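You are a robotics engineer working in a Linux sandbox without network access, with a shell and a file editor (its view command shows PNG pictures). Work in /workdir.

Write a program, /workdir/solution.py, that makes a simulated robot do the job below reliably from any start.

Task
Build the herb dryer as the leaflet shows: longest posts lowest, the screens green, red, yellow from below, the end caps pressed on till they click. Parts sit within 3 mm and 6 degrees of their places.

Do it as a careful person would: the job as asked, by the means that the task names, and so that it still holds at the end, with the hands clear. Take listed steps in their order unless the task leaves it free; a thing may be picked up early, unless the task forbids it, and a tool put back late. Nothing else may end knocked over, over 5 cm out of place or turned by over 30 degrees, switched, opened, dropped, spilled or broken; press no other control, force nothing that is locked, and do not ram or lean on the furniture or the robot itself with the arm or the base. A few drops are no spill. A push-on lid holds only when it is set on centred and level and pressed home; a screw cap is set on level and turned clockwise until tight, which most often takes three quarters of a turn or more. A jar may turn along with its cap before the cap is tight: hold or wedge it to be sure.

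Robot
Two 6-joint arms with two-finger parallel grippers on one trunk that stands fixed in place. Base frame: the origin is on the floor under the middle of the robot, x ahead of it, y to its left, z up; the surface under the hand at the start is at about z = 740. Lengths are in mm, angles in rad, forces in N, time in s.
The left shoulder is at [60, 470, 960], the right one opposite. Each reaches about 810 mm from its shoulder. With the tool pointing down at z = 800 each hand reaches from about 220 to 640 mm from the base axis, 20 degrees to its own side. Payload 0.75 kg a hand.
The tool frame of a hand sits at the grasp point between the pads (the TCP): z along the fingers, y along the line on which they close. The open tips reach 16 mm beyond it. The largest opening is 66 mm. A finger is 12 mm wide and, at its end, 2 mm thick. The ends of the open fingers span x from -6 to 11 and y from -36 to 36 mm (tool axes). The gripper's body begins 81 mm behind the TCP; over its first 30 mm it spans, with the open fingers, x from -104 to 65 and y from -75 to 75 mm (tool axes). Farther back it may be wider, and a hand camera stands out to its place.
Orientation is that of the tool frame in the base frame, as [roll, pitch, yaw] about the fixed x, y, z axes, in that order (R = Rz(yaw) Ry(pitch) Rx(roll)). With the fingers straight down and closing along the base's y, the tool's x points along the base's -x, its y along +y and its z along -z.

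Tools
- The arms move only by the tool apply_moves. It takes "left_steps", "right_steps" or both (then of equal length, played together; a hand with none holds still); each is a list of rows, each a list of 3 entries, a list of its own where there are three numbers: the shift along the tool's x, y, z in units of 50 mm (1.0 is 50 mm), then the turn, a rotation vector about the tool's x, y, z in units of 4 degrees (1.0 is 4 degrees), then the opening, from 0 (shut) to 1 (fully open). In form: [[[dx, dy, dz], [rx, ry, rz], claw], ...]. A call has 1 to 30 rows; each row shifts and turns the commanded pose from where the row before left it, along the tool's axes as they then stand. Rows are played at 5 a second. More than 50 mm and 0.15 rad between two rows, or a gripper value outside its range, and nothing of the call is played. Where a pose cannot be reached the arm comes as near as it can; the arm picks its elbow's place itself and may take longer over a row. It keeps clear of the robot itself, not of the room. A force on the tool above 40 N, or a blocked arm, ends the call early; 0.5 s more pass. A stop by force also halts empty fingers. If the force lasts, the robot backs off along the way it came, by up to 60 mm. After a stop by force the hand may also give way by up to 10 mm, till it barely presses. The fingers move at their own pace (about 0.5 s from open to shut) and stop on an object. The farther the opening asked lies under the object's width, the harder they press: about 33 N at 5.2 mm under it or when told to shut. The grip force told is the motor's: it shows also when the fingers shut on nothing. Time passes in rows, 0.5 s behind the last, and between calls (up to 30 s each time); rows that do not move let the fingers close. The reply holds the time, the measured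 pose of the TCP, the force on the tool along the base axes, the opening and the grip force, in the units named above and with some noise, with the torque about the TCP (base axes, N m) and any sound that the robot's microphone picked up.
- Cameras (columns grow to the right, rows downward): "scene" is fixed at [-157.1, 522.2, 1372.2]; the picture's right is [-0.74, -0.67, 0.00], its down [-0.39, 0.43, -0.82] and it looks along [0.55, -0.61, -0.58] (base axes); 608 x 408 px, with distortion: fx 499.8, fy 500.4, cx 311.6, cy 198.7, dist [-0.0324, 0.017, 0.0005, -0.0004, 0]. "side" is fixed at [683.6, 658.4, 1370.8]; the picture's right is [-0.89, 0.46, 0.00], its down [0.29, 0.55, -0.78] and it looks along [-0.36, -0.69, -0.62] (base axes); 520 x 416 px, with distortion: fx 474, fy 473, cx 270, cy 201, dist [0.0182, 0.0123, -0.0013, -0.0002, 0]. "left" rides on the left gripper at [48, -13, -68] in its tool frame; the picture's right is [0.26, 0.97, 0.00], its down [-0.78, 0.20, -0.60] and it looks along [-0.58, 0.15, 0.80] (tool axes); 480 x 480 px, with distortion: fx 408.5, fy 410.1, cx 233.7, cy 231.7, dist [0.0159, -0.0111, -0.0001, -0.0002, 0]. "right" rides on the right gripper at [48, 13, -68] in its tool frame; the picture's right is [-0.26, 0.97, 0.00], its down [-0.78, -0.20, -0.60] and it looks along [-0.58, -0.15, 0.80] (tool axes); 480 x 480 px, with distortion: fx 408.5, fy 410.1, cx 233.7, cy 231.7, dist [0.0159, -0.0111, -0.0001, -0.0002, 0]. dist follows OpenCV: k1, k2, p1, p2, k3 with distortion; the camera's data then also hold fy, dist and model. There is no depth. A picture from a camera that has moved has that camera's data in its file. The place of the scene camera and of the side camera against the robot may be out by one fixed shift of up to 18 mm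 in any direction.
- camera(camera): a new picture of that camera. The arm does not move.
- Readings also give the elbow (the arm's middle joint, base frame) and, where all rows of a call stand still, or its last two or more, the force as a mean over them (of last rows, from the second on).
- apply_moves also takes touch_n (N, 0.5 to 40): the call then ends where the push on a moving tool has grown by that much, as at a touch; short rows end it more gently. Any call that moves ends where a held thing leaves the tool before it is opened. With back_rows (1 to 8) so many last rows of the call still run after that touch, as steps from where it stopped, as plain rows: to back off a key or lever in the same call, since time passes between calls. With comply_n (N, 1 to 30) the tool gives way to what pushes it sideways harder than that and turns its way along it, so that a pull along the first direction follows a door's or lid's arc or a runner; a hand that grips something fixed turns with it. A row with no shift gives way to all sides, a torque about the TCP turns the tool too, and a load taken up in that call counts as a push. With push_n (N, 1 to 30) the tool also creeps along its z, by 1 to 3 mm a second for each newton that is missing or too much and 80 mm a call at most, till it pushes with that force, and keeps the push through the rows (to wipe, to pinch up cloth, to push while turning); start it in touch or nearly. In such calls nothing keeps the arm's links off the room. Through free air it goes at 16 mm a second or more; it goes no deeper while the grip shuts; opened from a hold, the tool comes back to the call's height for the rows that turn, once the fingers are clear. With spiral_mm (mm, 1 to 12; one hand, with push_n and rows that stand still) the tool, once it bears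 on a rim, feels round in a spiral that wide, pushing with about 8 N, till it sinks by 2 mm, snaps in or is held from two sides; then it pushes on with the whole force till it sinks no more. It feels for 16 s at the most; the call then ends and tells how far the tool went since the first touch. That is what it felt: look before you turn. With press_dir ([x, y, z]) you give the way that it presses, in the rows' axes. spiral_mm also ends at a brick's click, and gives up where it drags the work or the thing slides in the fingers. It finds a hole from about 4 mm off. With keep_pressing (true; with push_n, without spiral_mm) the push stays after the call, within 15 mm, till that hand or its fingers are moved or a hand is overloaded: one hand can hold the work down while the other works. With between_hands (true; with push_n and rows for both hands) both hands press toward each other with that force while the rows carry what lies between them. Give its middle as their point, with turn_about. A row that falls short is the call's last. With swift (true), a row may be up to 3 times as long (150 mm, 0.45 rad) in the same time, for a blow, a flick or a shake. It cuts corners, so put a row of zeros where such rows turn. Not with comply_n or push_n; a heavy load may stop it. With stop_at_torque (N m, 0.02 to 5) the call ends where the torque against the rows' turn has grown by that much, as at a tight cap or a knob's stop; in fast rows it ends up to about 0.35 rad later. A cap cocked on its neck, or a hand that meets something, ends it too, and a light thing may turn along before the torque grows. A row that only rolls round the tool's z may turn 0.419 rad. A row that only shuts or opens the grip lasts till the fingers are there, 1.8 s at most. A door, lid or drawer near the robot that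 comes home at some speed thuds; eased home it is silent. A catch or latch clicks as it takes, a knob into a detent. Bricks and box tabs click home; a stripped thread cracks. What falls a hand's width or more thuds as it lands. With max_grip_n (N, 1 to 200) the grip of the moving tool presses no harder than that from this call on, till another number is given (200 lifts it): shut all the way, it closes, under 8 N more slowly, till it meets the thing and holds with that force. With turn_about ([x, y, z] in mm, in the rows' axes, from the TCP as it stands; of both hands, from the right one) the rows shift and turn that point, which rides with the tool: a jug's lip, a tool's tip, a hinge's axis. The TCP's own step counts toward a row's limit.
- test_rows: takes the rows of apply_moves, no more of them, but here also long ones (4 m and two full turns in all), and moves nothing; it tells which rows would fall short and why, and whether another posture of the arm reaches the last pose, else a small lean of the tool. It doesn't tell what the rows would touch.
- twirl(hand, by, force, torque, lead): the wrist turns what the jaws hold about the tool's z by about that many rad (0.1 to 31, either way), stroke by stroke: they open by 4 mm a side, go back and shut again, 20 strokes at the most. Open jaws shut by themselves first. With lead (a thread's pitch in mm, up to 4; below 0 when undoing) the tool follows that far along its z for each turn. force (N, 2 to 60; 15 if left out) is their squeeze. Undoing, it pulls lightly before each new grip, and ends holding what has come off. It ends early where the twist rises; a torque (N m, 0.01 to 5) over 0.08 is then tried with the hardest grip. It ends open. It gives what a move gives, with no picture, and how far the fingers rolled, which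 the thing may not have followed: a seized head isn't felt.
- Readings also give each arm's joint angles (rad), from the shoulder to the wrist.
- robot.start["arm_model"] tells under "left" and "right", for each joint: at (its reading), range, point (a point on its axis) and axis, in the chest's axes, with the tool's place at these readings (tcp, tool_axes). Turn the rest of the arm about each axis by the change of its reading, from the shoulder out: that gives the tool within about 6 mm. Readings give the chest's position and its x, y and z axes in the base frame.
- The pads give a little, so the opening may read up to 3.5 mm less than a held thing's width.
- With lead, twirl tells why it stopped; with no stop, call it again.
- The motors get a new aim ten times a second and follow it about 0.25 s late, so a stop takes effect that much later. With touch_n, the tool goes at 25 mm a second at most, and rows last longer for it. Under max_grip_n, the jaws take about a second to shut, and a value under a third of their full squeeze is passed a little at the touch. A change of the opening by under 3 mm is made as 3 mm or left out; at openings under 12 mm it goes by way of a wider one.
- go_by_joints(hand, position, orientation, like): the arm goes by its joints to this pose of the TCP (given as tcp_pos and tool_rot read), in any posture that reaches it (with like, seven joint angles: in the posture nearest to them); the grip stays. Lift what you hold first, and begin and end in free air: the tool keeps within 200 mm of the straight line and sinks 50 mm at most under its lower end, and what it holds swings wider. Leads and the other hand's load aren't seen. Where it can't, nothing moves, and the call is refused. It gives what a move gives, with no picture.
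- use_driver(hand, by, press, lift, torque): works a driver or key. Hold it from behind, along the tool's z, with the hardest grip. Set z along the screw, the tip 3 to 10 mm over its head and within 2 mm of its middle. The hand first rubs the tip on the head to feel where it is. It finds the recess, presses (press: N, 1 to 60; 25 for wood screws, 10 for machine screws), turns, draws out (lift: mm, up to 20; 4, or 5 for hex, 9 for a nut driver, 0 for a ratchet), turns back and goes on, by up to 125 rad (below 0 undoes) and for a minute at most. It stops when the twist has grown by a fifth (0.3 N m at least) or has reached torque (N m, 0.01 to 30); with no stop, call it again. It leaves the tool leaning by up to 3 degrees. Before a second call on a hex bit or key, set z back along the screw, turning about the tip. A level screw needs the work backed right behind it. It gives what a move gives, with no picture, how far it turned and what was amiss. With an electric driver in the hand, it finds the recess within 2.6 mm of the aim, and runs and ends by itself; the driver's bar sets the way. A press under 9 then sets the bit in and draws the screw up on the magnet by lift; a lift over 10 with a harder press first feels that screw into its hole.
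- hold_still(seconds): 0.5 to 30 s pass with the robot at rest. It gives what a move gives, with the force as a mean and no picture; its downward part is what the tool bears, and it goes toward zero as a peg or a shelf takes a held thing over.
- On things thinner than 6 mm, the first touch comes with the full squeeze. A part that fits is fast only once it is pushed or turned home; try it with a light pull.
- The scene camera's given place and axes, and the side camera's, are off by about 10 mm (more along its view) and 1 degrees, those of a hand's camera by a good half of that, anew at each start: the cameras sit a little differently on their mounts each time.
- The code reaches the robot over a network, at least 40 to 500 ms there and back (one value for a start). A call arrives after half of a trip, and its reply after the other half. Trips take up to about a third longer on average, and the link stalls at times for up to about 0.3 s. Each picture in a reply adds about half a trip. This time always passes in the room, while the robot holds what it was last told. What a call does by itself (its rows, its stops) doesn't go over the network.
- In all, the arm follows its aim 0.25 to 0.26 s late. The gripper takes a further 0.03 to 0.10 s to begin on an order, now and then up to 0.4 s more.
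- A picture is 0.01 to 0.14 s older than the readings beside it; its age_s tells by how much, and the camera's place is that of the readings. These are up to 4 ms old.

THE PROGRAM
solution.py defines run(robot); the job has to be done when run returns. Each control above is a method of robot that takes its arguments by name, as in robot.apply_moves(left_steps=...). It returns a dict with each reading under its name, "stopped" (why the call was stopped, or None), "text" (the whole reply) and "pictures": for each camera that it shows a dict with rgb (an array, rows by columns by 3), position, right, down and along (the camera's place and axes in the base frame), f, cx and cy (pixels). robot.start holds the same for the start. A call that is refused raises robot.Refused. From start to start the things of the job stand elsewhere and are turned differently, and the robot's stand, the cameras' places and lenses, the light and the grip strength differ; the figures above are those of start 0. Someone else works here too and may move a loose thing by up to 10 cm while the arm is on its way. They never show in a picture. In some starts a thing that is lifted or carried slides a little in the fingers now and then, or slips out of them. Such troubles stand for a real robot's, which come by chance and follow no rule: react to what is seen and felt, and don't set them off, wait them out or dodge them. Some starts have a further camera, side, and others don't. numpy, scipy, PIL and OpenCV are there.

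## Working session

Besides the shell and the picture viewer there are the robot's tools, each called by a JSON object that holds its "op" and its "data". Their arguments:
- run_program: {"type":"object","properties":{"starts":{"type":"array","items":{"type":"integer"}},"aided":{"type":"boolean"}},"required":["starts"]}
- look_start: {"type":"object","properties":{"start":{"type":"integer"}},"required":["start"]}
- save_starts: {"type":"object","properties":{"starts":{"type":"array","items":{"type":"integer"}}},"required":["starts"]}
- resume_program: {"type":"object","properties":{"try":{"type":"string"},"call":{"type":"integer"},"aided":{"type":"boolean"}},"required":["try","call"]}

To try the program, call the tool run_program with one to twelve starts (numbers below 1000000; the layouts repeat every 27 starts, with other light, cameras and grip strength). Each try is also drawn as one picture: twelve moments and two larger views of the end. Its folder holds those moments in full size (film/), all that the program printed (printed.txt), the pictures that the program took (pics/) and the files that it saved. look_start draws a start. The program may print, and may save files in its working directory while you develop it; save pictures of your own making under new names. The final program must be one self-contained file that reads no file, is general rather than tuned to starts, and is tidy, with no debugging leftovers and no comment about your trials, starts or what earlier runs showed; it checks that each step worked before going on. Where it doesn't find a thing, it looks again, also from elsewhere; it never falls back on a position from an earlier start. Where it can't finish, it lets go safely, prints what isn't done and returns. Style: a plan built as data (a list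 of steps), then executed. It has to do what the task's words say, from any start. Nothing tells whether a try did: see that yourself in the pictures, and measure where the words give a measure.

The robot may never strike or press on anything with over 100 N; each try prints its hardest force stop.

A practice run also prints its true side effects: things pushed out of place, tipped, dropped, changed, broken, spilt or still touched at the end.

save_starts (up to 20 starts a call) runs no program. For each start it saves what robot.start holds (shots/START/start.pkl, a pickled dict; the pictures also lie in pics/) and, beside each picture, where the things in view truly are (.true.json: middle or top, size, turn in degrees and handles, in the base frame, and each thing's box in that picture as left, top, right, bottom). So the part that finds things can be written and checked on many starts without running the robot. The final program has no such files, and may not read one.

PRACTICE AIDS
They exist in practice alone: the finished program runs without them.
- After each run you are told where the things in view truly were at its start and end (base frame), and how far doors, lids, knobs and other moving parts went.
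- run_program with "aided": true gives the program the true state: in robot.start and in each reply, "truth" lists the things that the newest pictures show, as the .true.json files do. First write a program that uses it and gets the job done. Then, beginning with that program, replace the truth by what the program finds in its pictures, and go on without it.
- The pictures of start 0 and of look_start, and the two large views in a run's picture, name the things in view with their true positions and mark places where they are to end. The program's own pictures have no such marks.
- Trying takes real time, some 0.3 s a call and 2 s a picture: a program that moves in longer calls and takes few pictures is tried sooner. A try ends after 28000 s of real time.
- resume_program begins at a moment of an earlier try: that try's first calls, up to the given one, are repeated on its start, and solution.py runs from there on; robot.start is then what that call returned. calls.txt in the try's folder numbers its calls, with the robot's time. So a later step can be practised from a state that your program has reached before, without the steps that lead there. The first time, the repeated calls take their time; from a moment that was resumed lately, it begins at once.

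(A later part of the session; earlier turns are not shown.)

```bash
cd /workdir && cat mod/i_job.py mod/z_main.py
```

```text
# ---------------------------------------------------------------- the job

Step = namedtuple("Step", "action kind at", defaults=(None, None))
SURVEY = Step("survey")
LOOKOUTS = [(480, 0), (480, -180), (480, 180), (620, 0), (340, 0)]


def make_plan():
    """The steps in the leaflet's order; `at` is from the middle of the plate's top."""
    steps = [Step("find_plate"), Step("calibrate"), SURVEY, Step("gather")]
    corners, level = CORNERS[:, :2], 0.0
    for post_kind, screen in ((LONG, GREEN), (MEDIUM, RED), (SHORT, YELLOW)):
        steps += [Step("fit", post_kind, (*corner, level)) for corner in corners]
        steps.append(Step("fit", screen, (0, 0, level + post_kind.seat)))
        level += post_kind.seat + screen.seat
    steps.append(Step("fit", COVER, (0, 0, level)))
    for corner in corners:
        at = (*corner, level + COVER.seat)
        steps += [Step("fit", CAP, at), Step("press", CAP, at)]
    return steps + [Step("inspect")]


def describe(step):
    return step.action.replace("_", " ") + (" " + step.kind.name if step.kind else "")


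class Job:
    """Carries out the steps and knows which of them are done."""

    def __init__(self, robot, steps):
        self.steps, self.finished, self.failures = steps, set(), dict.fromkeys(steps, 0)
        self.site, self.rng = Site(), np.random.default_rng(1)
        self.hands = left, right = [Hand(robot, hand, self.site) for hand in SIDE]
        left.other, right.other = right, left

    def place_of(self, step):
        return self.site.dryer[0].pose @ frame(p=step.at)

    def part_at(self, step):
        return next((part for part in self.site.dryer[1:]
                     if part.kind is step.kind and distance(part.pose[:3, 3], self.place_of(step)[:3, 3]) < 5), None)

    def done(self, step):
        if step.kind is None:
            return step in self.finished
        part = self.part_at(step)
        return part is not None and (step.action != "press" or part.clicked)

    def do(self, step):
        getattr(self, step.action)(step)
        self.finished.add(step)

    def chooser(self, step):
        goals = {}
        for other in self.steps:
            if other.action == "fit" and not self.done(other):
                goals.setdefault(other.kind, []).append(self.place_of(other))
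        return Chooser(self.hands, self.site, goals, self.rng, 1.5 * self.failures[step])

    def visit(self, hand, postures):
        """Pictures from those of the postures to which there is a way."""
        hand.other.park()
        hand.grip(FULL_OPENING)
        for q in postures:
            try:
                hand.travel(q)
            except NoWay:
                continue
            yield hand.eye.look()

    def visit_all(self, options):
        """Pictures from postures of either hand."""
        options, views = sorted(options, key=lambda option: option[1][0]), []
        for hand in self.hands:
            postures = [q for owner, q in options if owner is hand]
            views += self.visit(hand, postures) if postures else []
        return views

    def overlook(self, hand, postures):
        """The highest and plainest of the postures."""
        cost = np.abs(postures[:, 3]) + np.abs(postures[:, 5]) - hand.pose(postures)[:, 2, 3] / 200
        return postures[np.argsort(cost + 0.5 * sum(self.failures.values()) * self.rng.random(len(cost)))[:1]]

    def find_plate(self, step):
        """Looks for the base plate. Its first sighting, set level, is the datum for both arms."""
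        for spot, hand in product(LOOKOUTS, self.hands):
            for view in self.visit(hand, self.overlook(hand, hand.vantages(np.r_[spot, PLATE_TOP], (330, 400)))):
                found = find_plate(view)
                if found is not None:
                    seen = view.pose @ found
                    level = rot(np.cross(seen[:3, 2], UP))
                    x, y, _ = view.pose[:3, 3] + level @ (seen - view.pose)[:3, 3]
                    self.site.dryer = [Part(PLATE, frame(turn(2, rotvec(level @ seen[:3, :3])[2]), (x, y, PLATE_TOP)))]
                    self.site.keep_out = [box((x + 190, -900, 0), (1500, 900, 950))]
                    LOG_('plate', hand.hand, spot, x, y, np.degrees(rotvec(self.site.dryer[0].pose[:3, :3])))
                    return
        raise Trouble("the base plate is not to be seen")

    def calibrate(self, step):
        """Each hand looks at the plate from postures that differ as much as possible."""
        plate, scale = self.site.dryer[0].pose, np.array([3, 2, 2, 1, 1, 1])
        for hand in self.hands:
            hand.other.park()
            options = hand.vantages(plate[:3, 3], (190, 260, 330))
            postures, eye = list(self.overlook(hand, options)), hand.eye
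            while 0 < len(postures) < 14:
                postures.append(options[distance(options[:, None] * scale, postures * scale).min(1).argmax()])
            for view in self.visit(hand, postures):
                if len(eye.of_fingers) < 3:
                    eye.sight_fingers(view)
                if eye.sight_plate(view, plate) and len(eye.of_plate) >= 8:
                    eye.drop_outliers()
                    if len(eye.of_plate) >= 8:
                        break
            eye.drop_outliers()
            if len(eye.of_plate) < 5 or not eye.of_fingers:
                raise Trouble("the %s camera does not see the plate and its fingers well enough" % hand.hand)
        self.site.deck = moved_solids(frame(p=np.mean([hand.base for hand in self.hands], axis=0)), DECK)

    def tour(self, count=12):
        """Pictures that between them show every spot of the mat and round it, most spots several times."""
        plate = self.site.dryer[0].pose
        points = apply(plate, np.c_[grid((240, 40), (440, 40)), np.zeros(13 * 23)])
        top = max(map(top_of, solids_of(self.site.dryer)))
        tower = moved_solids(plate, [box((-50, -75, 1), (50, 75, top - PLATE_TOP))])
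        options, gains = [], []
        for hand, target in product(self.hands, apply(plate, np.c_[grid((120, 120), (340, 170)), np.zeros(15)])):
            for q in hand.vantages(target, (330, 400))[self.rng.integers(7)::7]:
                camera = hand.pose(q) @ hand.eye.mount
                away = camera[:3, 3] - points
                options.append((hand, q))
                gains.append(hand.eye.would_show(camera, points, tower) * np.clip((650 - distance(away)) / 300, 0, 1)
                             * (unit(away)[:, 2] > 0.5))
        gains, shown, taken = np.array(gains), np.zeros(len(points)), []
        for _ in range(count):
            best = (gains @ 0.4 ** shown).argmax()
            taken.append(options[best])
            shown, gains[best] = shown + gains[best], 0
        return self.visit_all(taken)

    def close_looks(self, target, size, count):
        """Pictures of a thing of this size from near by, from ways that differ as much as they can."""
        options = [(hand, q) for hand in self.hands for q in hand.vantages(target, size / 2 + np.array([190, 230, 280, 340]))]
        cameras = np.array([(hand.pose(q) @ hand.eye.mount)[:3, 3] for hand, q in options]).reshape(-1, 3)
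        blockers = [solid for solid in self.site.blockers() if gap_to(solid, target[None])[0] > 15]
        ways = unit(cameras - target)
        costs = (distance(cameras, target) / 80 + 5 * np.abs(ways[:, 2] - 0.8) + 10 * hidden(target, cameras, blockers)
                 + 0.3 * posture_cost(np.array([q for _, q in options]).reshape(-1, 6)) + self.rng.random(len(options)))
        taken = []
        for _ in options[:count]:
            best = costs.argmin()
            taken.append(options[best])
            costs += 4 * np.maximum(1 - distance(ways, ways[best]) / 0.7, 0)
        return self.visit_all(taken)

    def clear_hands(self, step=SURVEY):
        """Frees both hands of whatever they hold or touch, and parks them."""
        for hand in self.hands:
            hand.order("hold_still", seconds=0.5)
            if hand.part and hand.width < hand.grasp.width - 6:
                self.site.loose.append(hand.part)
                hand.part = None
            if not hand.part and hand.width > hand.opening + 4:
                hand.grip(min(hand.width + 12, FULL_OPENING))
            if hand.gaps(hand.q[None], self.site.solids())[0] < 10:
                hand.rise()
        for hand in sorted(self.hands, key=lambda hand: hand.part is not None):
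            if hand.part:
                move = self.chooser(step).put_down(hand)
                hand.set_down(move.pose, move.place)
            hand.park()

    def dryer_looks(self):
        top = max(map(top_of, solids_of(self.site.dryer)))
        return self.close_looks(np.r_[self.site.dryer[0].pose[:2, 3], top - 10], 200, 3)

    def look_into(self, guesses):
        for guess in filter(self.site.is_new, guesses):
            LOG_('guess', guess.kind.name, guess.middle, guess.pose[:3, 2])
            self.site.verify(self.close_looks(guess.middle, 60 if guess.kind.round else 200, 2), guess)

    def survey(self, step):
        """Takes stock: where the mat, the dryer and the loose parts are, and where there is room."""
        site = self.site
        self.clear_hands()
        site.unsure, suspects = True, []
        for attempt in range(3):
            views = self.tour() + (self.dryer_looks() if site.dryer[1:] else [])
            if not site.mat:
                site.find_mat(views)
            if not attempt:
                suspects = site.check_dryer(views) + site.check_loose(views)
            self.look_into(site.find_standing(views) + suspects)
            self.look_into(site.guess(views))
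            if not any(map(site.missing, KINDS)):
                break
        site.find_room(views)
        site.unsure = False

    def take(self, move):
        hand, part = move.hand, move.part
        LOG_('==', part.kind.name, hand.hand, 'cost', move.cost, part.middle, 'up', part.pose[:3, 2], 'to', move.pose[:3, 3], move.pose[:3, 2], 'tilt %.0f' % np.degrees(np.arccos(-move.grasp.pose[2, 2])), move.grasp.pose[:3, 3], move.grasp.opening, move.pick, move.place)
        hand.other.park()
        hand.cap = part if part.kind is CAP else None
        hand.pick(part, move.grasp, move.pick)

    def gather(self, step):
        """Brings in the parts that could not be reached later on."""
        for _ in self.site.loose[:4]:
            move = self.chooser(step).fetch()
            if move is None:
                return
            self.take(move)
            move.hand.set_down(move.pose, move.place)

    def fit(self, step):
        """Sets a part on its pins and looks at the result; or makes a move that has to come before that."""
        move = self.chooser(step).next_move(step.kind)
        hand, part = move.hand, move.part
        self.take(move)
        if not np.allclose(move.pose, self.place_of(step)):
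            hand.set_down(move.pose, move.place)
            return
        hand.seat(move.pose, move.place)
        hand.leave(self.site.dryer, move.pose)
        view, gripper = (hand.eye.look(), []) if part.kind.round else (hand.other.eye.look(), hand.body()[-3:])
        if self.site.is_astray(part, locate, view, gripper):
            raise Trouble("the %s does not sit in its place" % part.kind.name)

    def press(self, step):
        """Presses a cap home till it clicks."""
        move = self.chooser(step).press(self.part_at(step))
        LOG_('== press', move.hand.hand, move.cost, 'tilt %.0f' % np.degrees(np.arccos(-move.grasp.pose[2, 2])), move.pick)
        move.hand.other.park()
        move.hand.cap = move.part
        move.hand.press(move.part, move.pick)

    def inspect(self, step):
        """Looks over the finished dryer."""
        views = self.dryer_looks()
        self.site.check_dryer(views)
        if any(self.site.is_astray(part, locate_in, views) for part in self.site.bearing()):
            raise Trouble("the cover or an end cap does not show in its place")

    def stand_back(self):
        """Leaves both hands empty and clear of the work, whatever has happened."""
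        for last_resort in (False, False, True, True):
            try:
                for hand in self.hands:
                    if last_resort and hand.part:
                        hand.abandon()
                self.clear_hands()
                return
            except Exception as trouble:
                print("standing back:", trouble)
                LOG_('TROUBLE', traceback.format_exc())


def execute(job, patience=14):
    """Does the first step that is not done, until none is left; after any trouble it takes stock first."""
    for _ in range(4 * len(job.steps)):
        step = next((step for step in job.steps if not job.done(step)), None)
        if step is None or job.failures[step] >= 5 or sum(job.failures.values()) >= patience:
            return
        try:
            job.do(step)
        except Exception as trouble:
            print("%s: %s" % (describe(step), trouble))
            LOG_('TROUBLE', trouble if isinstance(trouble, Trouble) else traceback.format_exc())
            job.failures[step] += 1
            job.finished.discard(SURVEY)


def run(robot):
    job = Job(robot, make_plan())
    execute(job)
    job.stand_back()
    undone = [describe(step) for step in job.steps if step != SURVEY and not job.done(step)]
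    print("Not done: " + ", ".join(undone) if undone else "The dryer is built and all four caps have clicked.")
```

```bash
cd /workdir && cat mod/g_hand.py
```

```text
# ---------------------------------------------------------------- one hand at work

ROUND_WEIGHTS = np.array([25, 25, 4, 1, 1, 0.5])       # how much an error of turn and of place counts
FRAME_WEIGHTS = np.array([50, 50, 80, 1, 1, 0.5])
PROBES = np.array([(0, 0, 0)] * 3 + [(1.2 * np.cos(a), 1.2 * np.sin(a), 0) for a in 2.5 * np.arange(7)])
WIDE = 22.0     # the gap that an arm keeps while it swings


class Hand(Arm):
    """An arm with its camera and the part that it holds."""

    def __init__(self, robot, hand, site):
        super().__init__(robot, hand)
        self.eye = Eye(self)
        self.site, self.part, self.held, self.grasp, self.pinched = site, None, None, None, None

    def body(self, margin=0):
        """The arm as solids; the gripper's come last."""
        elbow, wrist, _ = links(self.hand, self.q)
        limbs = [box(p - 42, p + 42) for p in np.linspace(elbow, wrist, 5) + self.base]
        gap = self.width / 2
        gripper = [box((-110, -75, -200), (65, 75, -70)), box((-32, -gap - 24, -70), (30, gap + 24, -18)),
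                   box((-16, -gap - 13, -18), (19, gap + 13, 16))]
        return [solid._replace(half=solid.half + margin) for solid in limbs + moved_solids(self.pose(), gripper)]

    def gaps(self, path, solids):
        """For each posture, how near the arm and its load come to the solids."""
        spheres = opened(self.hand, self.opening)
        if self.part:
            spheres = np.vstack([spheres, np.c_[apply(self.held, self.part.kind.balls[:, :3]), self.part.kind.balls[:, 3]]])
        return np.minimum(least_gaps(self.pose(path), spheres, solids).min(1), forearm_gaps(self, path, solids))

    def exits(self, q, solids):
        """Joint paths from posture q into free air: straight up, and then with the arm drawn in."""
        rising, found = [q], []
        while len(rising) < 9:
            higher = self.solve_near(shifted(self.pose(rising[-1]), 25 * UP), rising[-1])
            if joint_margin(higher) < 0.01 or np.abs(higher - rising[-1]).max() > 0.3:
                break
            rising.append(higher)
        for count in range(1, len(rising) + 1):
            drawn_in = rising[count - 1] + np.arange(1, 13)[:, None] * [0, -0.08, 0.04, 0, 0, 0]
            path = np.vstack([rising[:count], drawn_in[joint_margin(drawn_in) > 0.01]])
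            gaps = self.gaps(path, solids)
            fine = np.minimum.accumulate(gaps) > min(gaps[0], 8) - 1
            found += [path[:end] for end in range(count, len(path) + 1, 3) if fine[end - 1] and gaps[end - 1] > WIDE]
        return sorted(found, key=len)[:12] + found[-3:]

    def route(self, start, goal, solids):
        """The shortest way out, across and in that keeps well clear of the solids, or None."""
        for out, back in sorted(product(self.exits(start, solids), self.exits(goal, solids)), key=lambda pair: sum(map(len, pair))):
            count = int(np.abs(back[-1] - out[-1]).max() / 0.04) + 2
            if self.gaps(np.linspace(out[-1], back[-1], count), solids).min() > WIDE:
                return out, back[::-1]
        return None

    def travel(self, *goals):
        """Goes to the first of these postures to which there is a free way."""
        solids = self.site.solids() + self.other.body()
        way = next(filter(None, (self.route(self.q, goal, solids) for goal in goals)), None)
        if not way:
            raise NoWay("the %s arm has no free way" % self.hand)
        up, down = way
        if len(up) > 1:
            self.follow(up[1:])
        self.swing(down[0])
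        if len(down) > 1:
            self.follow(down[1:])

    def travel_over(self, q, heights, way=UP):
        """Goes to the first of these heights over a posture that can be reached."""
        goals = [self.solve_near(shifted(self.pose(q), height * way), q) for height in heights]
        self.travel(*(goal for goal in goals if joint_margin(goal) > 0.01 and np.abs(goal - q).max() < 1))

    def park(self):
        q = inverse(self.hand, frame(turn(2, -0.3 * SIDE[self.hand]) @ turn(1, np.pi), [330, 420 * SIDE[self.hand], 1070]))
        if distance(self.q, q) > 0.2:
            self.travel(q)

    def vantages(self, target, ranges, keep_out=()):
        """Postures in free air from which the camera looks at the target."""
        heading = np.arctan2(*(target - SHOULDER[self.hand])[1::-1])
        away, tilt, yaw, roll = np.array(list(product(ranges, np.arange(-0.2, 1, 0.22), (-0.9, -0.45, 0, 0.45, 0.9),
                                                      (-1.2, -0.6, 0, 0.6, 1.2)))).T
        R = turn(2, heading + yaw) @ turn(1, np.pi - tilt) @ turn(2, roll)
        sight = apply(self.eye.mount, away[:, None] * unit([0, -0.12, 1]))
        q = self.solve(frame(R, target - (R @ sight[..., None])[..., 0]), 1)
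        q = q[(joint_margin(q) > 0.1) & (np.abs(q[:, 3]) < 1.5) & (q[:, 4] > 0.2)]
        return q[self.gaps(q, self.site.solids() + self.other.body() + list(keep_out)) >= FAR]

    def watch(self, goal):
        """Goes to where the camera has the best view of the other hand's load and of what it is set on."""
        keep_out = [box(goal[:3, 3] - [95, 120, 60], goal[:3, 3] + [95, 120, 70])] + self.other.body(25)
        options = self.vantages(goal[:3, 3] + 15 * UP, (210, 260, 320), keep_out)
        points = np.vstack([apply(goal, CORNERS + z * UP) for z in (-20, 5, 25, 60)])
        costs = []
        for q in options:
            camera = self.pose(q) @ self.eye.mount
            away = camera[:3, 3] - goal[:3, 3]
            costs.append(distance(away) / 80 + 8 * abs(unit(away)[2] - 0.62) + 0.3 * posture_cost(q)
                         - 0.4 * self.eye.would_show(camera, points, self.other.body()[-2:]).sum())
        self.grip(FULL_OPENING)
        self.travel(*options[np.argsort(costs)[:4]])

    def settle(self, held, goal, weights, within):
        """Trims the arm's place until the pose that rides on the tool is near enough to its goal."""
        for _ in range(3):
            if distance(weights * motion(self.pose() @ held, goal)) < within:
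                return
            self.trim(held, goal, weights)

    def find_part(self, part, spread):
        """Fits a part that should lie under the fingers."""
        view = self.eye.look()
        fit = first_good(part.find(locate, view, wider * np.array(spread), self.site.blockers(part)) for wider in (1, 0.4, 2.2))
        LOG_('pick', fit.share, fit.seen, fit.pose[:3, 3] - part.pose[:3, 3])
        if fit.share < 0.55 and fit.seen > 15:
            raise Trouble("the %s is not where it was seen" % part.kind.name)
        return fit

    def pick(self, part, grasp, q):
        """Looks closely at a part, grips it and lifts it. A lying part swivels into line with the closing fingers."""
        T, spread = self.pose(q), [0.012, 0.012, 0.04, 3, 3, 0.7]
        self.travel_over(q, (45, 35), way_in(T))
        self.grip(grasp.opening + 10)
        fit = self.find_part(part, spread)
        self.opening = grasp.opening
        if fit.seen < 30:
            self.go(shifted(T, 18 * way_in(T)), 12)
            fit = self.find_part(part, spread)
        if fit.share >= 0.55:
            part.pose, T = fit.pose, fit.pose @ inv(part.pose) @ T
        self.go(shifted(T, 14 * way_in(T)), 12)
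        self.go(shifted(T, 2 * way_in(T)), 6)
        self.settle(np.eye(4), T, np.array([20, 20, 20, 1, 1, 0.7]), 1.5)
        LOG_('at', between(T, self.pose())[3:])
        self.grip(0, max_grip_n=part.kind.squeeze)
        self.order("hold_still", seconds=0.5)
        lying, along, across = lies(part.kind, part.pose), part.pose[:3, 2], self.pose()[:3, 1]
        skew = np.arctan(along @ across / (np.cross(along, UP) @ across)) if lying else 0
        if not -4.5 < self.width - grasp.width < 2 + 15 * abs(skew):
            self.let_go(grasp.opening)
            raise Trouble("the fingers missed the %s" % part.kind.name)
        self.part, self.held, self.grasp = part, inv(self.pose()) @ part.swivelled(skew), grasp
        self.site.loose.remove(part)
        self.pinched = (inv(self.pose()) @ T)[:3, 3] + [3.5, 0, 8]
        self.held[1, 3] -= self.pinched[1]
        self.pinched[1] = 0
        self.go(shifted(self.pose(), 35 * UP), 10)
        LOG_('width', self.width, skew)
        if part.kind.round:
            self.held = inv(self.pose()) @ self.find_load(self.eye.look(), 0.5 if lying else 1)

    def load(self):
        return self.pose() @ self.held

    def find_load(self, view, slack, blockers=()):
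        """The pose of the held part in a picture; it may have slid in the fingers."""
        pivot = frame(p=self.pinched)
        model = about(inv(self.held) @ pivot, self.part.kind.outline)
        spread = np.array([0.03, 0.08, 0.03, 2.5, 0.7, 2.5] if self.part.kind.round else [0.05, 0.08, 0.03, 3, 3, 3])
        fit = first_good(locate(view, model, self.pose() @ pivot, wider * spread, blockers, (6, 4, 4, 2.5, 2.5, 1.5, 1.5))
                         for wider in (slack, 1.5, 3))
        LOG_('load', fit.share, fit.seen, between(self.pose() @ pivot, fit.pose) * [57, 57, 57, 1, 1, 1])
        if fit.share < 0.5:
            raise Trouble("the %s does not show in the hand" % self.part.kind.name)
        return fit.pose @ inv(pivot) @ self.held

    def find_goal(self, view, goal, blockers):
        """Where a goal on the dryer lies in a picture."""
        bearing = self.site.bearing()
        fit = locate(view, assembly(bearing, goal), goal, [0.005, 0.005, 0.01, 2, 2, 1.5],
                     blockers + self.site.blockers(*bearing))
        LOG_('goal', fit.share, fit.seen, fit.pose[:3, 3] - goal[:3, 3], np.degrees(between(goal, fit.pose)[:3]))
        if fit.share < 0.3 and fit.seen > 60:
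            raise Trouble("the dryer is not where it was seen")
        return fit.pose if fit.share > 0.5 else goal

    def sight(self, goal, slack=0.6):
        """Measures the load and its goal, a round part by this hand's camera and a frame by the other's."""
        kind = self.part.kind
        view, gripper = (self.eye.look(), []) if kind.round else (self.other.eye.look(), self.body()[-3:])
        seen = self.find_load(view, slack, gripper)
        there = self.find_goal(view, goal, gripper + moved_solids(seen, kind.solids))
        if kind.round:
            self.held = inv(self.pose()) @ seen
            return self.facing(frame(goal[:3, :3], there[:3, 3]))
        self.held = inv(self.pose()) @ goal @ inv(there) @ seen
        return goal

    def facing(self, goal):
        """The goal, turned about its axis as the held part is if that part is round."""
        if not self.part.kind.round:
            return goal
        R = goal[:3, :3].T @ self.load()[:3, :3]
        return goal @ frame(turn(2, np.arctan2(R[1, 0] - R[0, 1], R[0, 0] + R[1, 1])))

    def carry(self, pose, step=20.0, free=True):
        self.go(pose @ inv(self.held), step, free)

    def sunk(self, goal):
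        """How far the held part is down over its pins."""
        return goal[2, 3] + self.part.kind.pin - self.load()[2, 3]

    def seat(self, place, q):
        """Threads the held part onto its pins, trying round the aim until it goes down."""
        kind, pin = self.part.kind, self.part.kind.pin
        weights = ROUND_WEIGHTS if kind.round else FRAME_WEIGHTS
        self.travel_over(q, pin + np.array([35, 25, 17]))
        if not kind.round:
            self.other.watch(place)
            self.sight(place, 1)
        for aside in PROBES:
            if distance(between(self.facing(place) @ inv(self.held), self.pose(q))[:3]) > 0.35:
                raise Trouble("the %s has turned in the fingers" % kind.name)
            self.carry(shifted(self.facing(place), (pin + 10) * UP), 8)
            goal = shifted(self.sight(place), aside)
            self.carry(shifted(goal, (pin + 5) * UP))
            self.settle(self.held, shifted(goal, (pin + 3.5) * UP), weights, 1.3)
            LOG_("hover", int(distance(aside) > 0), OFF_(goal, self.load()))
            if self.sunk(goal) < -9:
                raise Trouble("something is in the way of the %s" % kind.name)
            for depth, promising in ((3, -9), (7, 1.5), (8, 2.5), (9, 4)):
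                self.trim(self.held, shifted(goal, (pin - depth) * UP), weights, free=False)
                LOG_('  down', OFF_(goal, self.load()), self.force)
                if not promising < self.sunk(goal) < 4:
                    break
            if self.sunk(goal) >= 4:
                self.carry(shifted(goal, -UP), 6, free=False)
                for _ in range(2):
                    if self.sunk(goal) < pin - 2:
                        self.trim(self.held, shifted(goal, -UP), weights, free=False)
                LOG_('  seat', OFF_(goal, self.load()), self.force)
                goal = self.sight(place)
                LOG_('  seen', OFF_(goal, self.load()))
                if self.sunk(goal) > min(5, pin - 6):
                    return
        raise Trouble("the %s does not go onto its pins" % kind.name)

    def set_down(self, pose, q):
        """Lowers the held part to a free spot and lets go of it."""
        self.travel_over(q, (40, 30))
        if self.part.kind.round:
            self.held = inv(self.pose()) @ self.find_load(self.eye.look(), 0.6)
        pose = self.facing(pose)
        self.carry(shifted(pose, 12 * UP), 10)
        self.carry(shifted(pose, 2 * UP), 4, free=False)
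        for _ in range(2):
            self.trim(self.held, shifted(pose, -0.5 * UP), np.array([30, 30, 30, 0.4, 0.4, 1]), free=False)
            LOG_('  set', motion(pose, self.load()) * [57, 57, 57, 1, 1, 1], self.force)
        self.leave(self.site.loose, shifted(pose, motion(pose, self.load())[3:] * [1, 1, 0]))

    def abandon(self):
        """Lowers the held part till it meets something, and lets go of it there."""
        for _ in range(20):
            gap = self.gaps(self.q[None], self.site.solids())[0]
            if gap < 2:
                break
            self.go(shifted(self.pose(), -gap * UP), 10, free=False)
        self.leave(self.site.loose, self.load())

    def leave(self, parts, pose):
        """Lets go of the held part, which now belongs to `parts` and stands at this pose."""
        self.part.pose = pose
        parts.append(self.part)
        self.part = None
        self.let_go(self.grasp.opening)

    def let_go(self, opening):
        self.grip(opening)
        self.rise()

    def rise(self):
        T = self.pose()
        self.go(shifted(T, 45 * way_in(T)), 10)

    def press(self, cap, q):
        """Presses a cap home with the shut fingertips, aiming anew until it clicks."""
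        self.travel_over(q, (25, 15))
        for _ in range(3):
            self.grip(40)
            fit = self.find_part(cap, [0.01, 0.01, 0.01, 2, 2, 1.5])
            T = shifted(self.pose(q), (fit.pose - cap.pose)[:3, 3] * (fit.share >= 0.55))
            self.grip(0)
            self.go(shifted(T, 7 * UP), 10)
            self.settle(np.eye(4), shifted(T, 2 * UP), np.array([10, 10, 4, 1, 1, 0.5]), 1.2)
            self.go(shifted(T, -HOVER * UP), 3, free=False)
            LOG_('touch', motion(T, self.pose())[3:], self.force)
            self.bear_down(lambda: cap.clicked)
            self.go(shifted(self.pose(), 30 * UP), 10)
            if cap.clicked:
                return
        raise Trouble("an end cap did not click")
```

```bash
cd /workdir && cat mod/b_kit.py mod/e_plan.py
```

```text
# ---------------------------------------------------------------- the kit and the gripper

TABLE, MAT, SLATS, PLATE_TOP = 740.0, 752.0, 760.0, 772.0
CORNERS = np.array([[46.0, 70, 0], [46, -70, 0], [-46, 70, 0], [-46, -70, 0]])
POST_RADIUS, PIN_RADIUS, BORE_RADIUS, HOLE_RADIUS, CHAMFER, STUD_HEIGHT = 10.0, 4.0, 4.2, 4.5, 1.5, 10.5
BEVEL = 0.4     # edges are eased, so they show this far inside
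HOVER = 5.0     # a press begins this far over the cap

Grasps = namedtuple("Grasps", "pose width opening cost threading")     # threading: the further cost of setting it on a pin


def balls(xs, ys, zs, radius):
    return np.array(list(product(xs, ys, zs, [radius])), float)


def gripper_balls(hand):
    """Balls (x, y, z, radius) that cover the shut gripper, and the way each moves as it opens."""
    finger = [balls([-1, 4, 9], [0, 2], [16], 0)]
    for z in (12, 7, 1, -6, -14, -23, -33, -44, -56, -68):
        back = min(16 - z, 66)
        radius = 1 + 0.14 * back
        low, high = -1 - 0.44 * back + radius, 9 + 0.31 * back - radius
        finger.append(balls(np.linspace(low, high, 4), [0.08 * back + radius], [z], radius))
    finger = np.vstack(finger)
    body = np.vstack([balls([-7, 9], np.linspace(-64, 64, 9), [-85], 14),
                      balls([52], [-14 * SIDE[hand]], [-80, -98], 16),
                      balls([30], [-7 * SIDE[hand]], [-98], 16),
                      balls([-96, -76, -56], [-12, 12], [-108, -124], 17),
                      balls([0], [0], [-130, -160, -200], 43)])
    opens = np.repeat([0.5, -0.5, 0], [len(finger), len(finger), len(body)])
    return np.vstack([finger, finger * [1, -1, 1, 1], body]), opens


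def pinch(point, along, tilt, flip, depth):
    """Tool pose that grips `point`, leaning by `tilt` toward `along`, the tips `depth` past it."""
    z = np.sin(tilt) * np.asarray(along, float) - np.cos(tilt) * UP
    y = flip * np.cross(UP, along)
    R = np.stack([np.cross(y, z), y, z], -1)
    return frame(R, point - R @ [3.5, 0, 16 - depth])


def grasp_table(rows):
    return Grasps(*(np.array(column) for column in zip(*rows)))


class Turned:
    """A part that is round about its z axis: a post or a cap. The origin is under its foot."""
    round = True

    def __init__(self, name, colour, profile, seat, pin, squeeze):
        self.name, self.colour, self.seat, self.pin, self.squeeze = name, np.array(colour), seat, pin, squeeze
        self.profile, self.count, self.anchor = np.array(profile, float), 4, seat / 2 * UP
        self.radius, self.height = self.profile.max(0)
        self.core = np.outer(np.linspace(5, seat - 5, 4), UP)
        self.solids = [cylinder(min(r, next_r), z, next_z)
                       for (r, z), (next_r, next_z) in zip(profile, profile[1:]) if next_z > z]
        heights = np.linspace(self.radius - 2, seat - self.radius + 2, 4)
        ring = np.linspace(0, 2 * np.pi, 8, endpoint=False)
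        self.balls = np.vstack([balls([0], [0], heights, self.radius - 2)]
                               + [balls([self.radius * np.cos(a)], [self.radius * np.sin(a)], [0, seat], 0)
                                  for a in ring])
        if self.height > seat + 1:
            self.balls = np.vstack([self.balls, balls([0], [0], np.linspace(seat, self.height - 4, 4), 4)])

    def outline(self, eye):
        step = np.clip(distance(eye) / 90, 1, 2.5)
        whole = turned_outline(self.profile, eye, step)
        bore = [arc(BORE_RADIUS, CHAMFER, ring_angles(BORE_RADIUS, step))] * int(unit(eye)[2] < -0.7)
        return joined([chosen(whole, ~hidden(eye, whole.points, self.solids))] + bore)

    def rests(self, fallen):
        """The turns in which it may rest, and the height of its anchor in each."""
        if not fallen:
            return [(np.eye(3), self.seat / 2)]
        return [(turn(2, yaw) @ turn(1, np.pi / 2), self.radius) for yaw in np.radians(np.arange(0, 360, 12))]

    def grasps(self, lying=False):
        """Ways to hold it, up to a turn about its axis. It threads best when held high and steeply, the camera behind."""
        body, rows = 2 * self.radius, []
        places = [(9, body, 0, 0), (11.5, body, 0.4, 0)]
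        if self is not CAP:
            makeshifts = [(6, body), (15, body)] if lying else [(self.height - 9, 2 * PIN_RADIUS)]
            places = [(self.seat - 11, body, 0, 0), (self.seat - 6, body, 0.5, 0)] + [(*at, 1, np.inf) for at in makeshifts]
        depths = [(6, 0), (3.5, 1.5), (1.5, 4)] if lying else [(10, 0), (6, 0.6), (3.5, 2.5)]
        tilts = np.radians(np.r_[30:111:10, 115:146:5] if lying else np.r_[10:51:10, 55:71:5])
        for (z, width, a, threading), (depth, b), (gap, c), tilt, flip in product(places, depths, [(9, 0), (5.5, 0.6)], tilts, (1, -1)):
            threading += 5 * max(tilt - 0.5, 0) + 0.5 * (flip < 0) if tilt < 1.3 else np.inf
            rows.append((pinch(z * UP, (1, 0, 0), tilt, flip, depth), width, width + 2 * gap, a + b + c, threading))
        return grasp_table(rows)

    def presses(self):
        """Poses in which the lower corner of the shut fingertips stands just over the middle of its top."""
        over = (self.height + HOVER) * UP
        return grasp_table([(pinch(over + 6 * np.array([np.cos(tilt), 0, np.sin(tilt)]), (1, 0, 0), tilt, 1, 0), 0, 0, 5 * tilt, 0)
                            for tilt in np.radians(np.arange(6, 61, 6))])


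class Frame:
    """A screen or the cover. The origin is under its middle, its long sides run along y."""
    round, squeeze = False, 200
    half = np.array([57.0, 81.0])

    def __init__(self, name, colour, seat, pin, handle=False):
        self.name, self.colour, self.seat, self.pin, self.handle = name, np.array(colour), seat, pin, handle
        self.count, self.anchor = 1, np.array([51, 0, seat])
        self.height, self.core = seat + 18 * handle, np.array([(51, 0, seat), (-51, 0, seat), (0, 75, seat), (0, -75, seat)])
        (a, b), signs = self.half, (1, -1)
        self.solids = ([box((s * a, -b, 0), (s * (a - 12), b, seat)) for s in signs]
                       + [box((-a, s * b, 0), (a, s * (b - 12), seat)) for s in signs]
                       + [box((s * a, t * b, 0), (s * (a - 22), t * (b - 22), seat)) for s in signs for t in signs]
                       + [box((-a, -b, 0), (a, b, 1.5))])
        top = seat - BEVEL / 2
        lines = block_edges(a, b, BEVEL / 2, top) + [arc(HOLE_RADIUS, top, ring_angles(HOLE_RADIUS, 2), c) for c in CORNERS]
        for s, t in product(signs, signs):
            rim = np.array([(a - 12, 8 * handle), (a - 12, b - 22), (a - 22, b - 22), (a - 22, b - 12), (0, b - 12)])
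            rim = np.c_[rim * [s, t], np.full(5, top)]
            lines += [edge(p, q, 3) for p, q in zip(rim, rim[1:])]
        if handle:
            self.solids += [box((-a, -8, 0), (a, 8, seat)), box((-22, -6, seat), (22, 6, self.height))]
            lines += block_edges(22, 6, seat, self.height)
        self.lines = joined(lines)
        r = min(seat / 2, 6)
        self.balls = np.vstack([balls(np.linspace(r - a, a - r, 8), np.linspace(r - b, b - r, 11), [r], r),
                                balls([-a, a], [-b, b], [0, seat], 0)])

    def outline(self, eye):
        return chosen(self.lines, ~hidden(eye, self.lines.points, self.solids))

    def rests(self, fallen):
        """The turns in which it may rest, and the height of its anchor in each."""
        return [(turn(2, yaw), self.seat + (SLATS - MAT) * (not fallen)) for yaw in np.radians(np.arange(-90, 90, 5))]

    def grasps(self, lying=False):
        """Ways to hold it: a screen by a wall, the cover by its handle."""
        x, y = np.eye(3)[:2]
        if self.handle:
            places = [((0, 0, self.seat + 10), x, 12, 0), ((0, 0, self.seat + 10), y, 44, 2)]
        else:
            places = [(s * 51 * x + t * y + 11 * UP, y, 12, abs(t) / 12) for s in (1, -1) for t in range(-30, 31, 10)]
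            places += [(s * 75 * y + t * x + 11 * UP, x, 12, 1 + abs(t) / 10) for s in (1, -1) for t in (-10, 0, 10)]
        rows = []
        for (point, along, width, cost), tilt, flip in product(places, np.radians(np.arange(-65, 66, 5)), (1, -1)):
            T = pinch(np.array(point, float), along, tilt, flip, 8)
            tips = apply(T, [[-1, 0, 16], [9, 0, 16]])[:, 2].min()
            rows.append((shifted(T, (point[2] - 6.5 - tips) * UP), width, width + 18, cost, 0))
        return grasp_table(rows)


class Plate:
    """The base plate with its studs. The origin is in the middle of its top."""
    name, height = "base plate", 0
    half = np.array([64.8, 89.6])
    stud = np.array([(0, 0), (3.8, 0), (3.8, STUD_HEIGHT - CHAMFER), (3.8 - CHAMFER, STUD_HEIGHT), (0, STUD_HEIGHT)])
    solids = [box((*-half, MAT - PLATE_TOP), (*half, -BEVEL))] + [cylinder(3.8, 0, STUD_HEIGHT - CHAMFER, c) for c in CORNERS]
    lines = joined(block_edges(*half, MAT - PLATE_TOP + BEVEL, -BEVEL))

    def outline(self, eye):
        whole = joined([self.lines] + [carried(frame(p=c), turned_outline(self.stud, eye - c, 1.2)) for c in CORNERS])
        return chosen(whole, ~hidden(eye, whole.points, self.solids))


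class Mat:
    """The work mat. The origin is in the middle of its top."""
    name, height = "mat", 0
    half = np.array([170.0, 400])
    solids = [box((*-half, TABLE - MAT), (*half, 0))]

    def outline(self, eye):
        return joined(rectangle(*self.half, 0, 8))


def post(name, colour, body, length):
    profile = [(0, BEVEL), (POST_RADIUS, BEVEL), (POST_RADIUS, body - BEVEL), (PIN_RADIUS, body - BEVEL),
               (PIN_RADIUS, length - CHAMFER), (PIN_RADIUS - CHAMFER, length), (0, length)]
    return Turned(name, colour, profile, seat=body, pin=STUD_HEIGHT, squeeze=14)


# Colours are red, green and blue as multiples of the plate's grey. The next part rests at the height
# `seat`; `pin` is how far a part slides down over the pins that it is set on.
PLATE, MAT_SLAB = Plate(), Mat()
LONG = post("long post", (1.02, 0.64, 0.39), 56, 84)
MEDIUM = post("medium post", (1.6, 1.28, 0.91), 42, 70)
SHORT = post("short post", (0.53, 0.41, 0.35), 28, 65)
CAP = Turned("end cap", (0.55, 0.92, 1.42), [(0, BEVEL), (10.45, BEVEL), (10.45, 13.4), (8.1, 19), (0, 19)],
             seat=19, pin=10, squeeze=200)
GREEN = Frame("green screen", (0.8, 1.5, 0.92), seat=18, pin=28)
RED = Frame("red screen", (1.75, 0.53, 0.67), seat=18, pin=28)
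YELLOW = Frame("yellow screen", (2.35, 1.9, 0.52), seat=18, pin=37)
COVER = Frame("muslin cover", (2.3, 2.25, 2.15), seat=9, pin=19, handle=True)
POSTS = (LONG, MEDIUM, SHORT)
KINDS = (GREEN, RED, YELLOW, COVER, *POSTS, CAP)


# ---------------------------------------------------------------- planning grasps and ways

FAR = 25.0      # gaps wider than this count as free
DECK = [box((-300, -700, 600), (185, 700, 845))] + [cylinder(80, 0, 1000, at * [1, 1, 0]) for at in SHOULDER.values()]


def least_gaps(T, spheres, solids, floor=TABLE):
    """For each pose, how near its balls (shared, or a set for each pose) come to the solids."""
    centres = (T[:, None, :3, :3] @ spheres[..., :3, None])[..., 0] + T[:, None, :3, 3]
    radii = np.broadcast_to(spheres[..., 3], centres.shape[:2]).ravel()
    centres = centres.reshape(-1, 3)
    gaps = np.minimum(centres[:, 2] - radii - floor, FAR)
    if solids:
        low = np.flatnonzero(centres[:, 2] - radii < max(top_of(solid) for solid in solids) + FAR)
        x, y, z = centres[low].T
        reach = radii[low] + FAR
        least, most = centres[low].min(0, initial=1e4) - 70, centres[low].max(0, initial=-1e4) + 70
        for solid in solids:
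            middle, extent = solid.pose[:3, 3], np.abs(solid.pose[:3, :3]) @ solid.half
            if (middle + extent < least).any() or (middle - extent > most).any():
                continue
            near = low[(np.abs(x - middle[0]) < extent[0] + reach) & (np.abs(y - middle[1]) < extent[1] + reach)
                       & (z < middle[2] + extent[2] + reach)]
            gaps[near] = np.minimum(gaps[near], gap_to(solid, centres[near]) - radii[near])
    return gaps.reshape(len(T), spheres.shape[-2])


def opened(hand, opening):
    spheres, opens = GRIPPER[hand]
    return spheres + np.asarray(opening)[..., None, None] * opens[:, None] * [0, 1, 0, 0]


GRIPPER = {hand: gripper_balls(hand) for hand in SIDE}
ALLOWANCE = np.clip((16 - GRIPPER["left"][0][:, 2]) / 6, 0.8, 6)      # the least gap that each ball must keep


def crowding(gaps):
    """The cost of coming near things; infinite at a touch."""
    least = gaps.min(-1)
    return np.where(least > 0, 12 / (2.5 + np.abs(least)), np.inf)


def posture_cost(q):
    margin = joint_margin(q)
    q = np.nan_to_num(q)
    cost = (0.06 / (0.02 + np.abs(margin)) + 0.25 / (0.05 + np.abs(q[..., 4])) + 0.35 / np.maximum(q[..., 2] - 0.2, 0.01)
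            + 0.5 * np.abs(q[..., 3]) + 0.15 * np.abs(q[..., 5]))
    return np.where(margin > 0.02, cost, np.inf)


def way_in(T):
    """The direction from which the open fingers come down on a part."""
    return unit(UP - T[..., :3, 1] * T[..., 2:3, 1])


def stations(arm, kind, pose, grasps, solids, rise=40):
    """For each grasp of a part at this pose: the cost, and the joint angles of the best posture from which it can rise."""
    spins = np.radians(np.arange(0, 360, 10 if abs(pose[2, 2]) > 0.5 else 5) if kind.round else [0])
    T = (pose @ frame(turn(2, spins)))[None] @ grasps.pose[:, None]
    grasp, spin = np.nonzero((T[..., 2, 2] < -0.2) & (np.abs(T[..., 2, 1]) < 0.55))
    T = T[grasp, spin]
    q = np.stack([arm.solve(T, bend) for bend in (1, -1)], 1)
    raised = np.stack([arm.solve(shifted(T, rise * UP), bend) for bend in (1, -1)], 1)
    cost = (posture_cost(q) + posture_cost(raised)) / 2 + 5 * T[:, 2:3, 1] ** 2
    cost[np.nan_to_num(np.abs(raised - q).max(-1)) > 0.5] = np.inf
    for height in (0, 8, 18, 35):
        left = np.flatnonzero(np.isfinite(cost).any(1))
        for some in (left[first:first + 400] for first in range(0, len(left), 400)):
            at = shifted(T[some], height * way_in(T[some]))
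            gaps = least_gaps(at, opened(arm.hand, grasps.opening[grasp[some]]), solids) - ALLOWANCE
            cost[some] += crowding(gaps)[:, None] * (0.2 if height else 1)
    left, (spheres, opens) = np.isfinite(cost), GRIPPER[arm.hand]
    cost[left] += crowding(least_gaps(forward(arm.hand, q[left]), spheres[opens == 0], DECK, 0))      # the robot minds its deck by the readings
    costs, postures = np.full((len(grasps.cost), len(spins), 2), np.inf), np.zeros((len(grasps.cost), len(spins), 2, 6))
    costs[grasp, spin], postures[grasp, spin] = cost, np.nan_to_num(q)
    best = np.arange(len(costs)), costs.reshape(len(costs), -1).argmin(1)
    return costs.reshape(len(costs), -1)[best], postures.reshape(len(costs), -1, 6)[best]


def forearm_gaps(arm, q, solids):
    """For each posture, how near the forearm comes to the solids."""
    elbow, wrist, _ = links(arm.hand, q + arm.offsets)
    centres = wrist[:, None] + np.linspace(0.15, 1, 6)[:, None] * (elbow - wrist)[:, None] + arm.base
    spheres = np.concatenate([centres, np.full(centres.shape[:2] + (1,), 38.0)], -1)
    return least_gaps(frame(p=np.zeros((len(q), 3))), spheres, solids).min(1)
```

```bash
cd /workdir && cat mod/a_geom.py mod/a_shapes.py; cat t48.py; diff -r old_mod_ctx7 mod | wc -l
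```

```text
"""Builds the herb dryer: posts, screens, cover and end caps, stacked as on the leaflet.

The hand cameras first calibrate both arms on the base plate and find the parts. The plan is a
list of steps; for each one a part is chosen, looked at, gripped, measured in the hand, set on its
pins and looked at again. Lengths are in mm, angles in rad; poses are 4 x 4 matrices.
"""
from collections import namedtuple
from itertools import product

import cv2
import numpy as np
from scipy.optimize import least_squares, linear_sum_assignment
from scipy.spatial.transform import Rotation


# ---------------------------------------------------------------- poses

UP = np.array([0.0, 0.0, 1.0])


def unit(v):
    v = np.asarray(v, float)
    return v / (np.linalg.norm(v, axis=-1, keepdims=True) + 1e-12)


def rot(v):
    return Rotation.from_rotvec(np.array(v, float)).as_matrix()


def rotvec(R):
    return Rotation.from_matrix(np.array(R, float)).as_rotvec()


def turn(axis, angle):
    """Rotation(s) about the x, y or z axis (0, 1, 2)."""
    c, s = np.cos(angle), np.sin(angle)
    i, j = (axis + 1) % 3, (axis + 2) % 3
    R = np.zeros(np.shape(angle) + (3, 3))
    R[..., axis, axis] = 1
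    R[..., i, i], R[..., i, j], R[..., j, i], R[..., j, j] = c, -s, s, c
    return R


def frame(R=np.eye(3), p=(0, 0, 0)):
    T = np.zeros(np.broadcast_shapes(np.shape(R)[:-2], np.shape(p)[:-1]) + (4, 4))
    T[..., :3, :3], T[..., :3, 3], T[..., 3, 3] = R, p, 1
    return T


def inv(T):
    R = np.swapaxes(T[..., :3, :3], -1, -2)
    return frame(R, -(R @ T[..., :3, 3:])[..., 0])


def apply(T, points):
    """Points (n, 3) carried by one pose, or by each of many."""
    moved = np.asarray(points, float) @ np.swapaxes(T[..., :3, :3], -1, -2)
    return moved + (T[:3, 3] if T.ndim == 2 else T[..., None, :3, 3])


def shifted(T, by):
    return frame(T[..., :3, :3], T[..., :3, 3] + by)


def nudge(x):
    """The pose of a small motion (turn, shift)."""
    return frame(rot(x[..., :3]), x[..., 3:])


def between(A, B):
    """The small motion (turn, shift) from A to B, in A's axes."""
    D = inv(A) @ B
    return np.concatenate([rotvec(D[..., :3, :3]), D[..., :3, 3]], -1)


def motion(A, B):
    """The small motion (turn, shift) from A to B, along the base axes."""
    return np.concatenate([rotvec(B[..., :3, :3] @ A[:3, :3].T), B[..., :3, 3] - A[:3, 3]], -1)


def distance(a, b=0):
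    return np.linalg.norm(np.asarray(a) - b, axis=-1)


# ---------------------------------------------------------------- kinematics

SIDE = {"left": 1, "right": -1}
SHOULDER = {hand: np.array([60.0, 470 * side, 960]) for hand, side in SIDE.items()}
READING_SIGNS = {"left": np.array([-1, 1, 1, -1, 1, -1]), "right": np.ones(6)}
UPPER_ARM, FOREARM, HAND = np.array([59.55, 0, 300]), 300.0, 199.75
JOINT_LOW = np.array([-3.054, -1.815, 0.035, -3.054, -1.8326, -3.054])
JOINT_HIGH = np.array([3.054, 1.2217, 3.107, 3.054, 2.199, 3.054])
FLANGE = turn(1, np.pi / 2)


def links(hand, q):
    """Elbow, wrist and tool pose for joint angles (..., 6)."""
    waist = turn(2, q[..., 0])
    elbow = SHOULDER[hand] + waist @ turn(1, q[..., 1]) @ UPPER_ARM
    forearm = waist @ turn(1, q[..., 1] + q[..., 2] - np.pi / 2)
    wrist = elbow + FOREARM * forearm[..., 0]
    R = forearm @ turn(0, q[..., 3]) @ turn(1, q[..., 4]) @ turn(0, q[..., 5]) @ FLANGE
    return elbow, wrist, frame(R, wrist + HAND * R[..., 2])


def forward(hand, q):
    return links(hand, q)[2]


def inverse(hand, T, bend=1):
    """Joint angles for tool poses, with the wrist bent one way or the other; NaN out of reach."""
    w = T[..., :3, 3] - HAND * T[..., :3, 2] - SHOULDER[hand]
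    radius, span, upper = np.hypot(w[..., 0], w[..., 1]), distance(w), distance(UPPER_ARM)
    cosine = (upper ** 2 + span ** 2 - FOREARM ** 2) / (2 * upper * span)
    lean = np.arctan2(radius, w[..., 2]) - np.arccos(np.where(np.abs(cosine) < 0.999, cosine, np.nan))
    waist = np.arctan2(w[..., 1], w[..., 0])
    shoulder = lean - np.arctan2(UPPER_ARM[0], UPPER_ARM[2])
    pitch = np.arctan2(upper * np.cos(lean) - w[..., 2], radius - upper * np.sin(lean))
    M = turn(1, -pitch) @ turn(2, -waist) @ T[..., :3, :3] @ FLANGE.T
    return np.stack([waist, shoulder, pitch + np.pi / 2 - shoulder,
                     np.arctan2(bend * M[..., 1, 0], -bend * M[..., 2, 0]),
                     bend * np.arccos(np.clip(M[..., 0, 0], -1, 1)),
                     np.arctan2(bend * M[..., 0, 1], bend * M[..., 0, 2])], -1)


def nearest_inverse(hand, T, near):
    first, second = inverse(hand, T, 1), inverse(hand, T, -1)
    return np.where((distance(first, near) <= distance(second, near))[..., None], first, second)


def joint_margin(q):
    """How far the joints are from their limits; below zero beyond them."""
    return np.nan_to_num(np.minimum(q - JOINT_LOW, JOINT_HIGH - q).min(-1), nan=-1)


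def jacobian(hand, q, held=np.eye(4)):
    """Turn and shift along the base axes, for each joint's motion, of a pose that rides on the tool."""
    T, moved = forward(hand, q) @ held, forward(hand, q + 1e-5 * np.eye(6)) @ held
    return motion(T, moved).T / 1e-5


# ---------------------------------------------------------------- solids and outlines

Outline = namedtuple("Outline", "points tangents")
Solid = namedtuple("Solid", "pose half round")


def box(low, high):
    low, high = np.array(low, float), np.array(high, float)
    return Solid(frame(p=(low + high) / 2), np.abs(high - low) / 2, False)


def cylinder(radius, bottom, top, at=(0, 0, 0)):
    return Solid(frame(p=at + UP * (bottom + top) / 2), np.array([radius, radius, (top - bottom) / 2]), True)


def moved_solids(T, solids):
    return [solid._replace(pose=T @ solid.pose) for solid in solids]


def gap_to(solid, points):
    """Signed distance of points from a solid."""
    p = np.abs(apply(inv(solid.pose), points))
    if solid.round:
        excess = np.stack([np.hypot(p[:, 0], p[:, 1]), p[:, 2]], -1) - solid.half[1:]
    else:
        excess = p - solid.half
    return distance(np.maximum(excess, 0)) + np.minimum(excess.max(-1), 0)


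def top_of(solid):
    return solid.pose[2, 3] + np.abs(solid.pose[2, :3]) @ solid.half


def joined(outlines):
    return Outline(*(np.vstack(column) for column in zip(*outlines)))


def carried(T, outline):
    return Outline(apply(T, outline.points), outline.tangents @ T[:3, :3].T)


def chosen(table, which):
    """Some rows of an outline or of another table."""
    return type(table)(*(column[which] for column in table))


def thinned(outline, count):
    return chosen(outline, np.linspace(0, len(outline.points) - 1, min(count, len(outline.points))).astype(int))


def edge(a, b, step):
    a, b = np.array(a, float), np.array(b, float)
    count = max(int(distance(a, b) / step + 0.5), 1)
    return Outline(a + (np.arange(count)[:, None] + 0.5) / count * (b - a), np.tile(unit(b - a), (count, 1)))


def arc(radius, z, angles, at=(0, 0, 0)):
    c, s = np.cos(angles), np.sin(angles)
    return Outline(np.c_[radius * c, radius * s, z + 0 * c] + at, np.c_[-s, c, 0 * c])


def ring_angles(radius, step):
    count = max(8, int(2 * np.pi * radius / step))
    return (np.arange(count) + 0.5) * 2 * np.pi / count


def rectangle(a, b, z, step):
    corners = [(a, b, z), (-a, b, z), (-a, -b, z), (a, -b, z)]
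    return [edge(p, q, step) for p, q in zip(corners, corners[1:] + corners[:1])]


def block_edges(a, b, bottom, top):
    upright = [edge((s * a, t * b, bottom), (s * a, t * b, top), 3) for s in (1, -1) for t in (1, -1)]
    return rectangle(a, b, top, 3) + rectangle(a, b, bottom, 5) + upright


def turned_outline(profile, eye, step):
    """The silhouette and the sharp rims of a solid of revolution, as seen from `eye`."""
    away, facing = np.hypot(eye[0], eye[1]) + 1e-9, np.arctan2(eye[1], eye[0])
    slopes, parts = np.diff(profile, axis=0), []
    for (r, z), (dr, dz) in zip(profile, slopes):
        cosine = (r + dr / dz * (eye[2] - z)) / away if dz > 0 else 1
        if abs(cosine) < 1:
            for angle in facing + np.arccos(cosine) * np.array([1, -1]):
                out = np.array([np.cos(angle), np.sin(angle), 0])
                parts.append(edge(r * out + z * UP, (r + dr) * out + (z + dz) * UP, step))
    for (r, z), below, above in zip(profile[1:], slopes, slopes[1:]):
        angles = ring_angles(r, step)
        lower, upper = (dz * (away * np.cos(angles) - r) > dr * (eye[2] - z) for dr, dz in (below, above))
        if below[0] * above[1] > below[1] * above[0]:
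            parts.append(arc(r, z, facing + angles[(lower | upper) if below @ above == 0 else (lower != upper)]))
    return joined(parts)


def hidden(eye, points, solids):
    """Which points lie behind one of the solids."""
    behind = np.zeros(len(points), bool)
    for solid in solids:
        T, half = inv(solid.pose), solid.half - 0.3
        start = apply(T, eye)
        ray = apply(T, points) - start + 1e-9
        ends = (np.array([-half, half])[:, None] - start) / ray
        enter, leave = ends.min(0), ends.max(0)
        if solid.round:
            square = (ray[:, :2] ** 2).sum(1)
            middle = -(ray[:, :2] @ start[:2]) / square
            spread = np.sqrt(np.maximum(middle ** 2 - (start[:2] @ start[:2] - half[0] ** 2) / square, 0))
            enter[:, :2], leave[:, :2] = (middle - spread)[:, None], (middle + spread)[:, None]
        behind |= np.maximum(enter.max(1), 0) < np.minimum(leave.min(1), 1)
    return behind
from sv import *
import lib
def LG(*a):
    if len(a)>2: print('   ',*['%.2f'%x if isinstance(x,(float,np.floating)) else x for x in a])
lib.LOG_=LG
run='021_start62'; S=snaps(run); n=max(i for i,s in enumerate(S) if s['call']<1000)
for sets in ((10,),(12,),(13,14),(8,9)):
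    job=load_job(run,n); s=job.site; s.loose=[]; V=sum((survey(run,k)[0] for k in sets),[]); print(sets)
    s.admit(V,[Part(CAP,frame(p=[328,68,752]))],0.6)
for run in ('020_start7','020_start12','019_start75','019_start77','020_start70','018_start47'):
    job=load_job(run,4); s=job.site; caps=[p for p in s.loose if p.kind is CAP]; s.loose=[p for p in s.loose if p.kind is not CAP]; V=survey(run,0)[0]
    out=[]; lib.LOG_=lambda *a: out.append('%s%.2f'%('^' if a[4][2]>0 else 'v',a[2])) if len(a)>2 else None
    s.admit(V,caps,0.7); print(run,*out)
202
```

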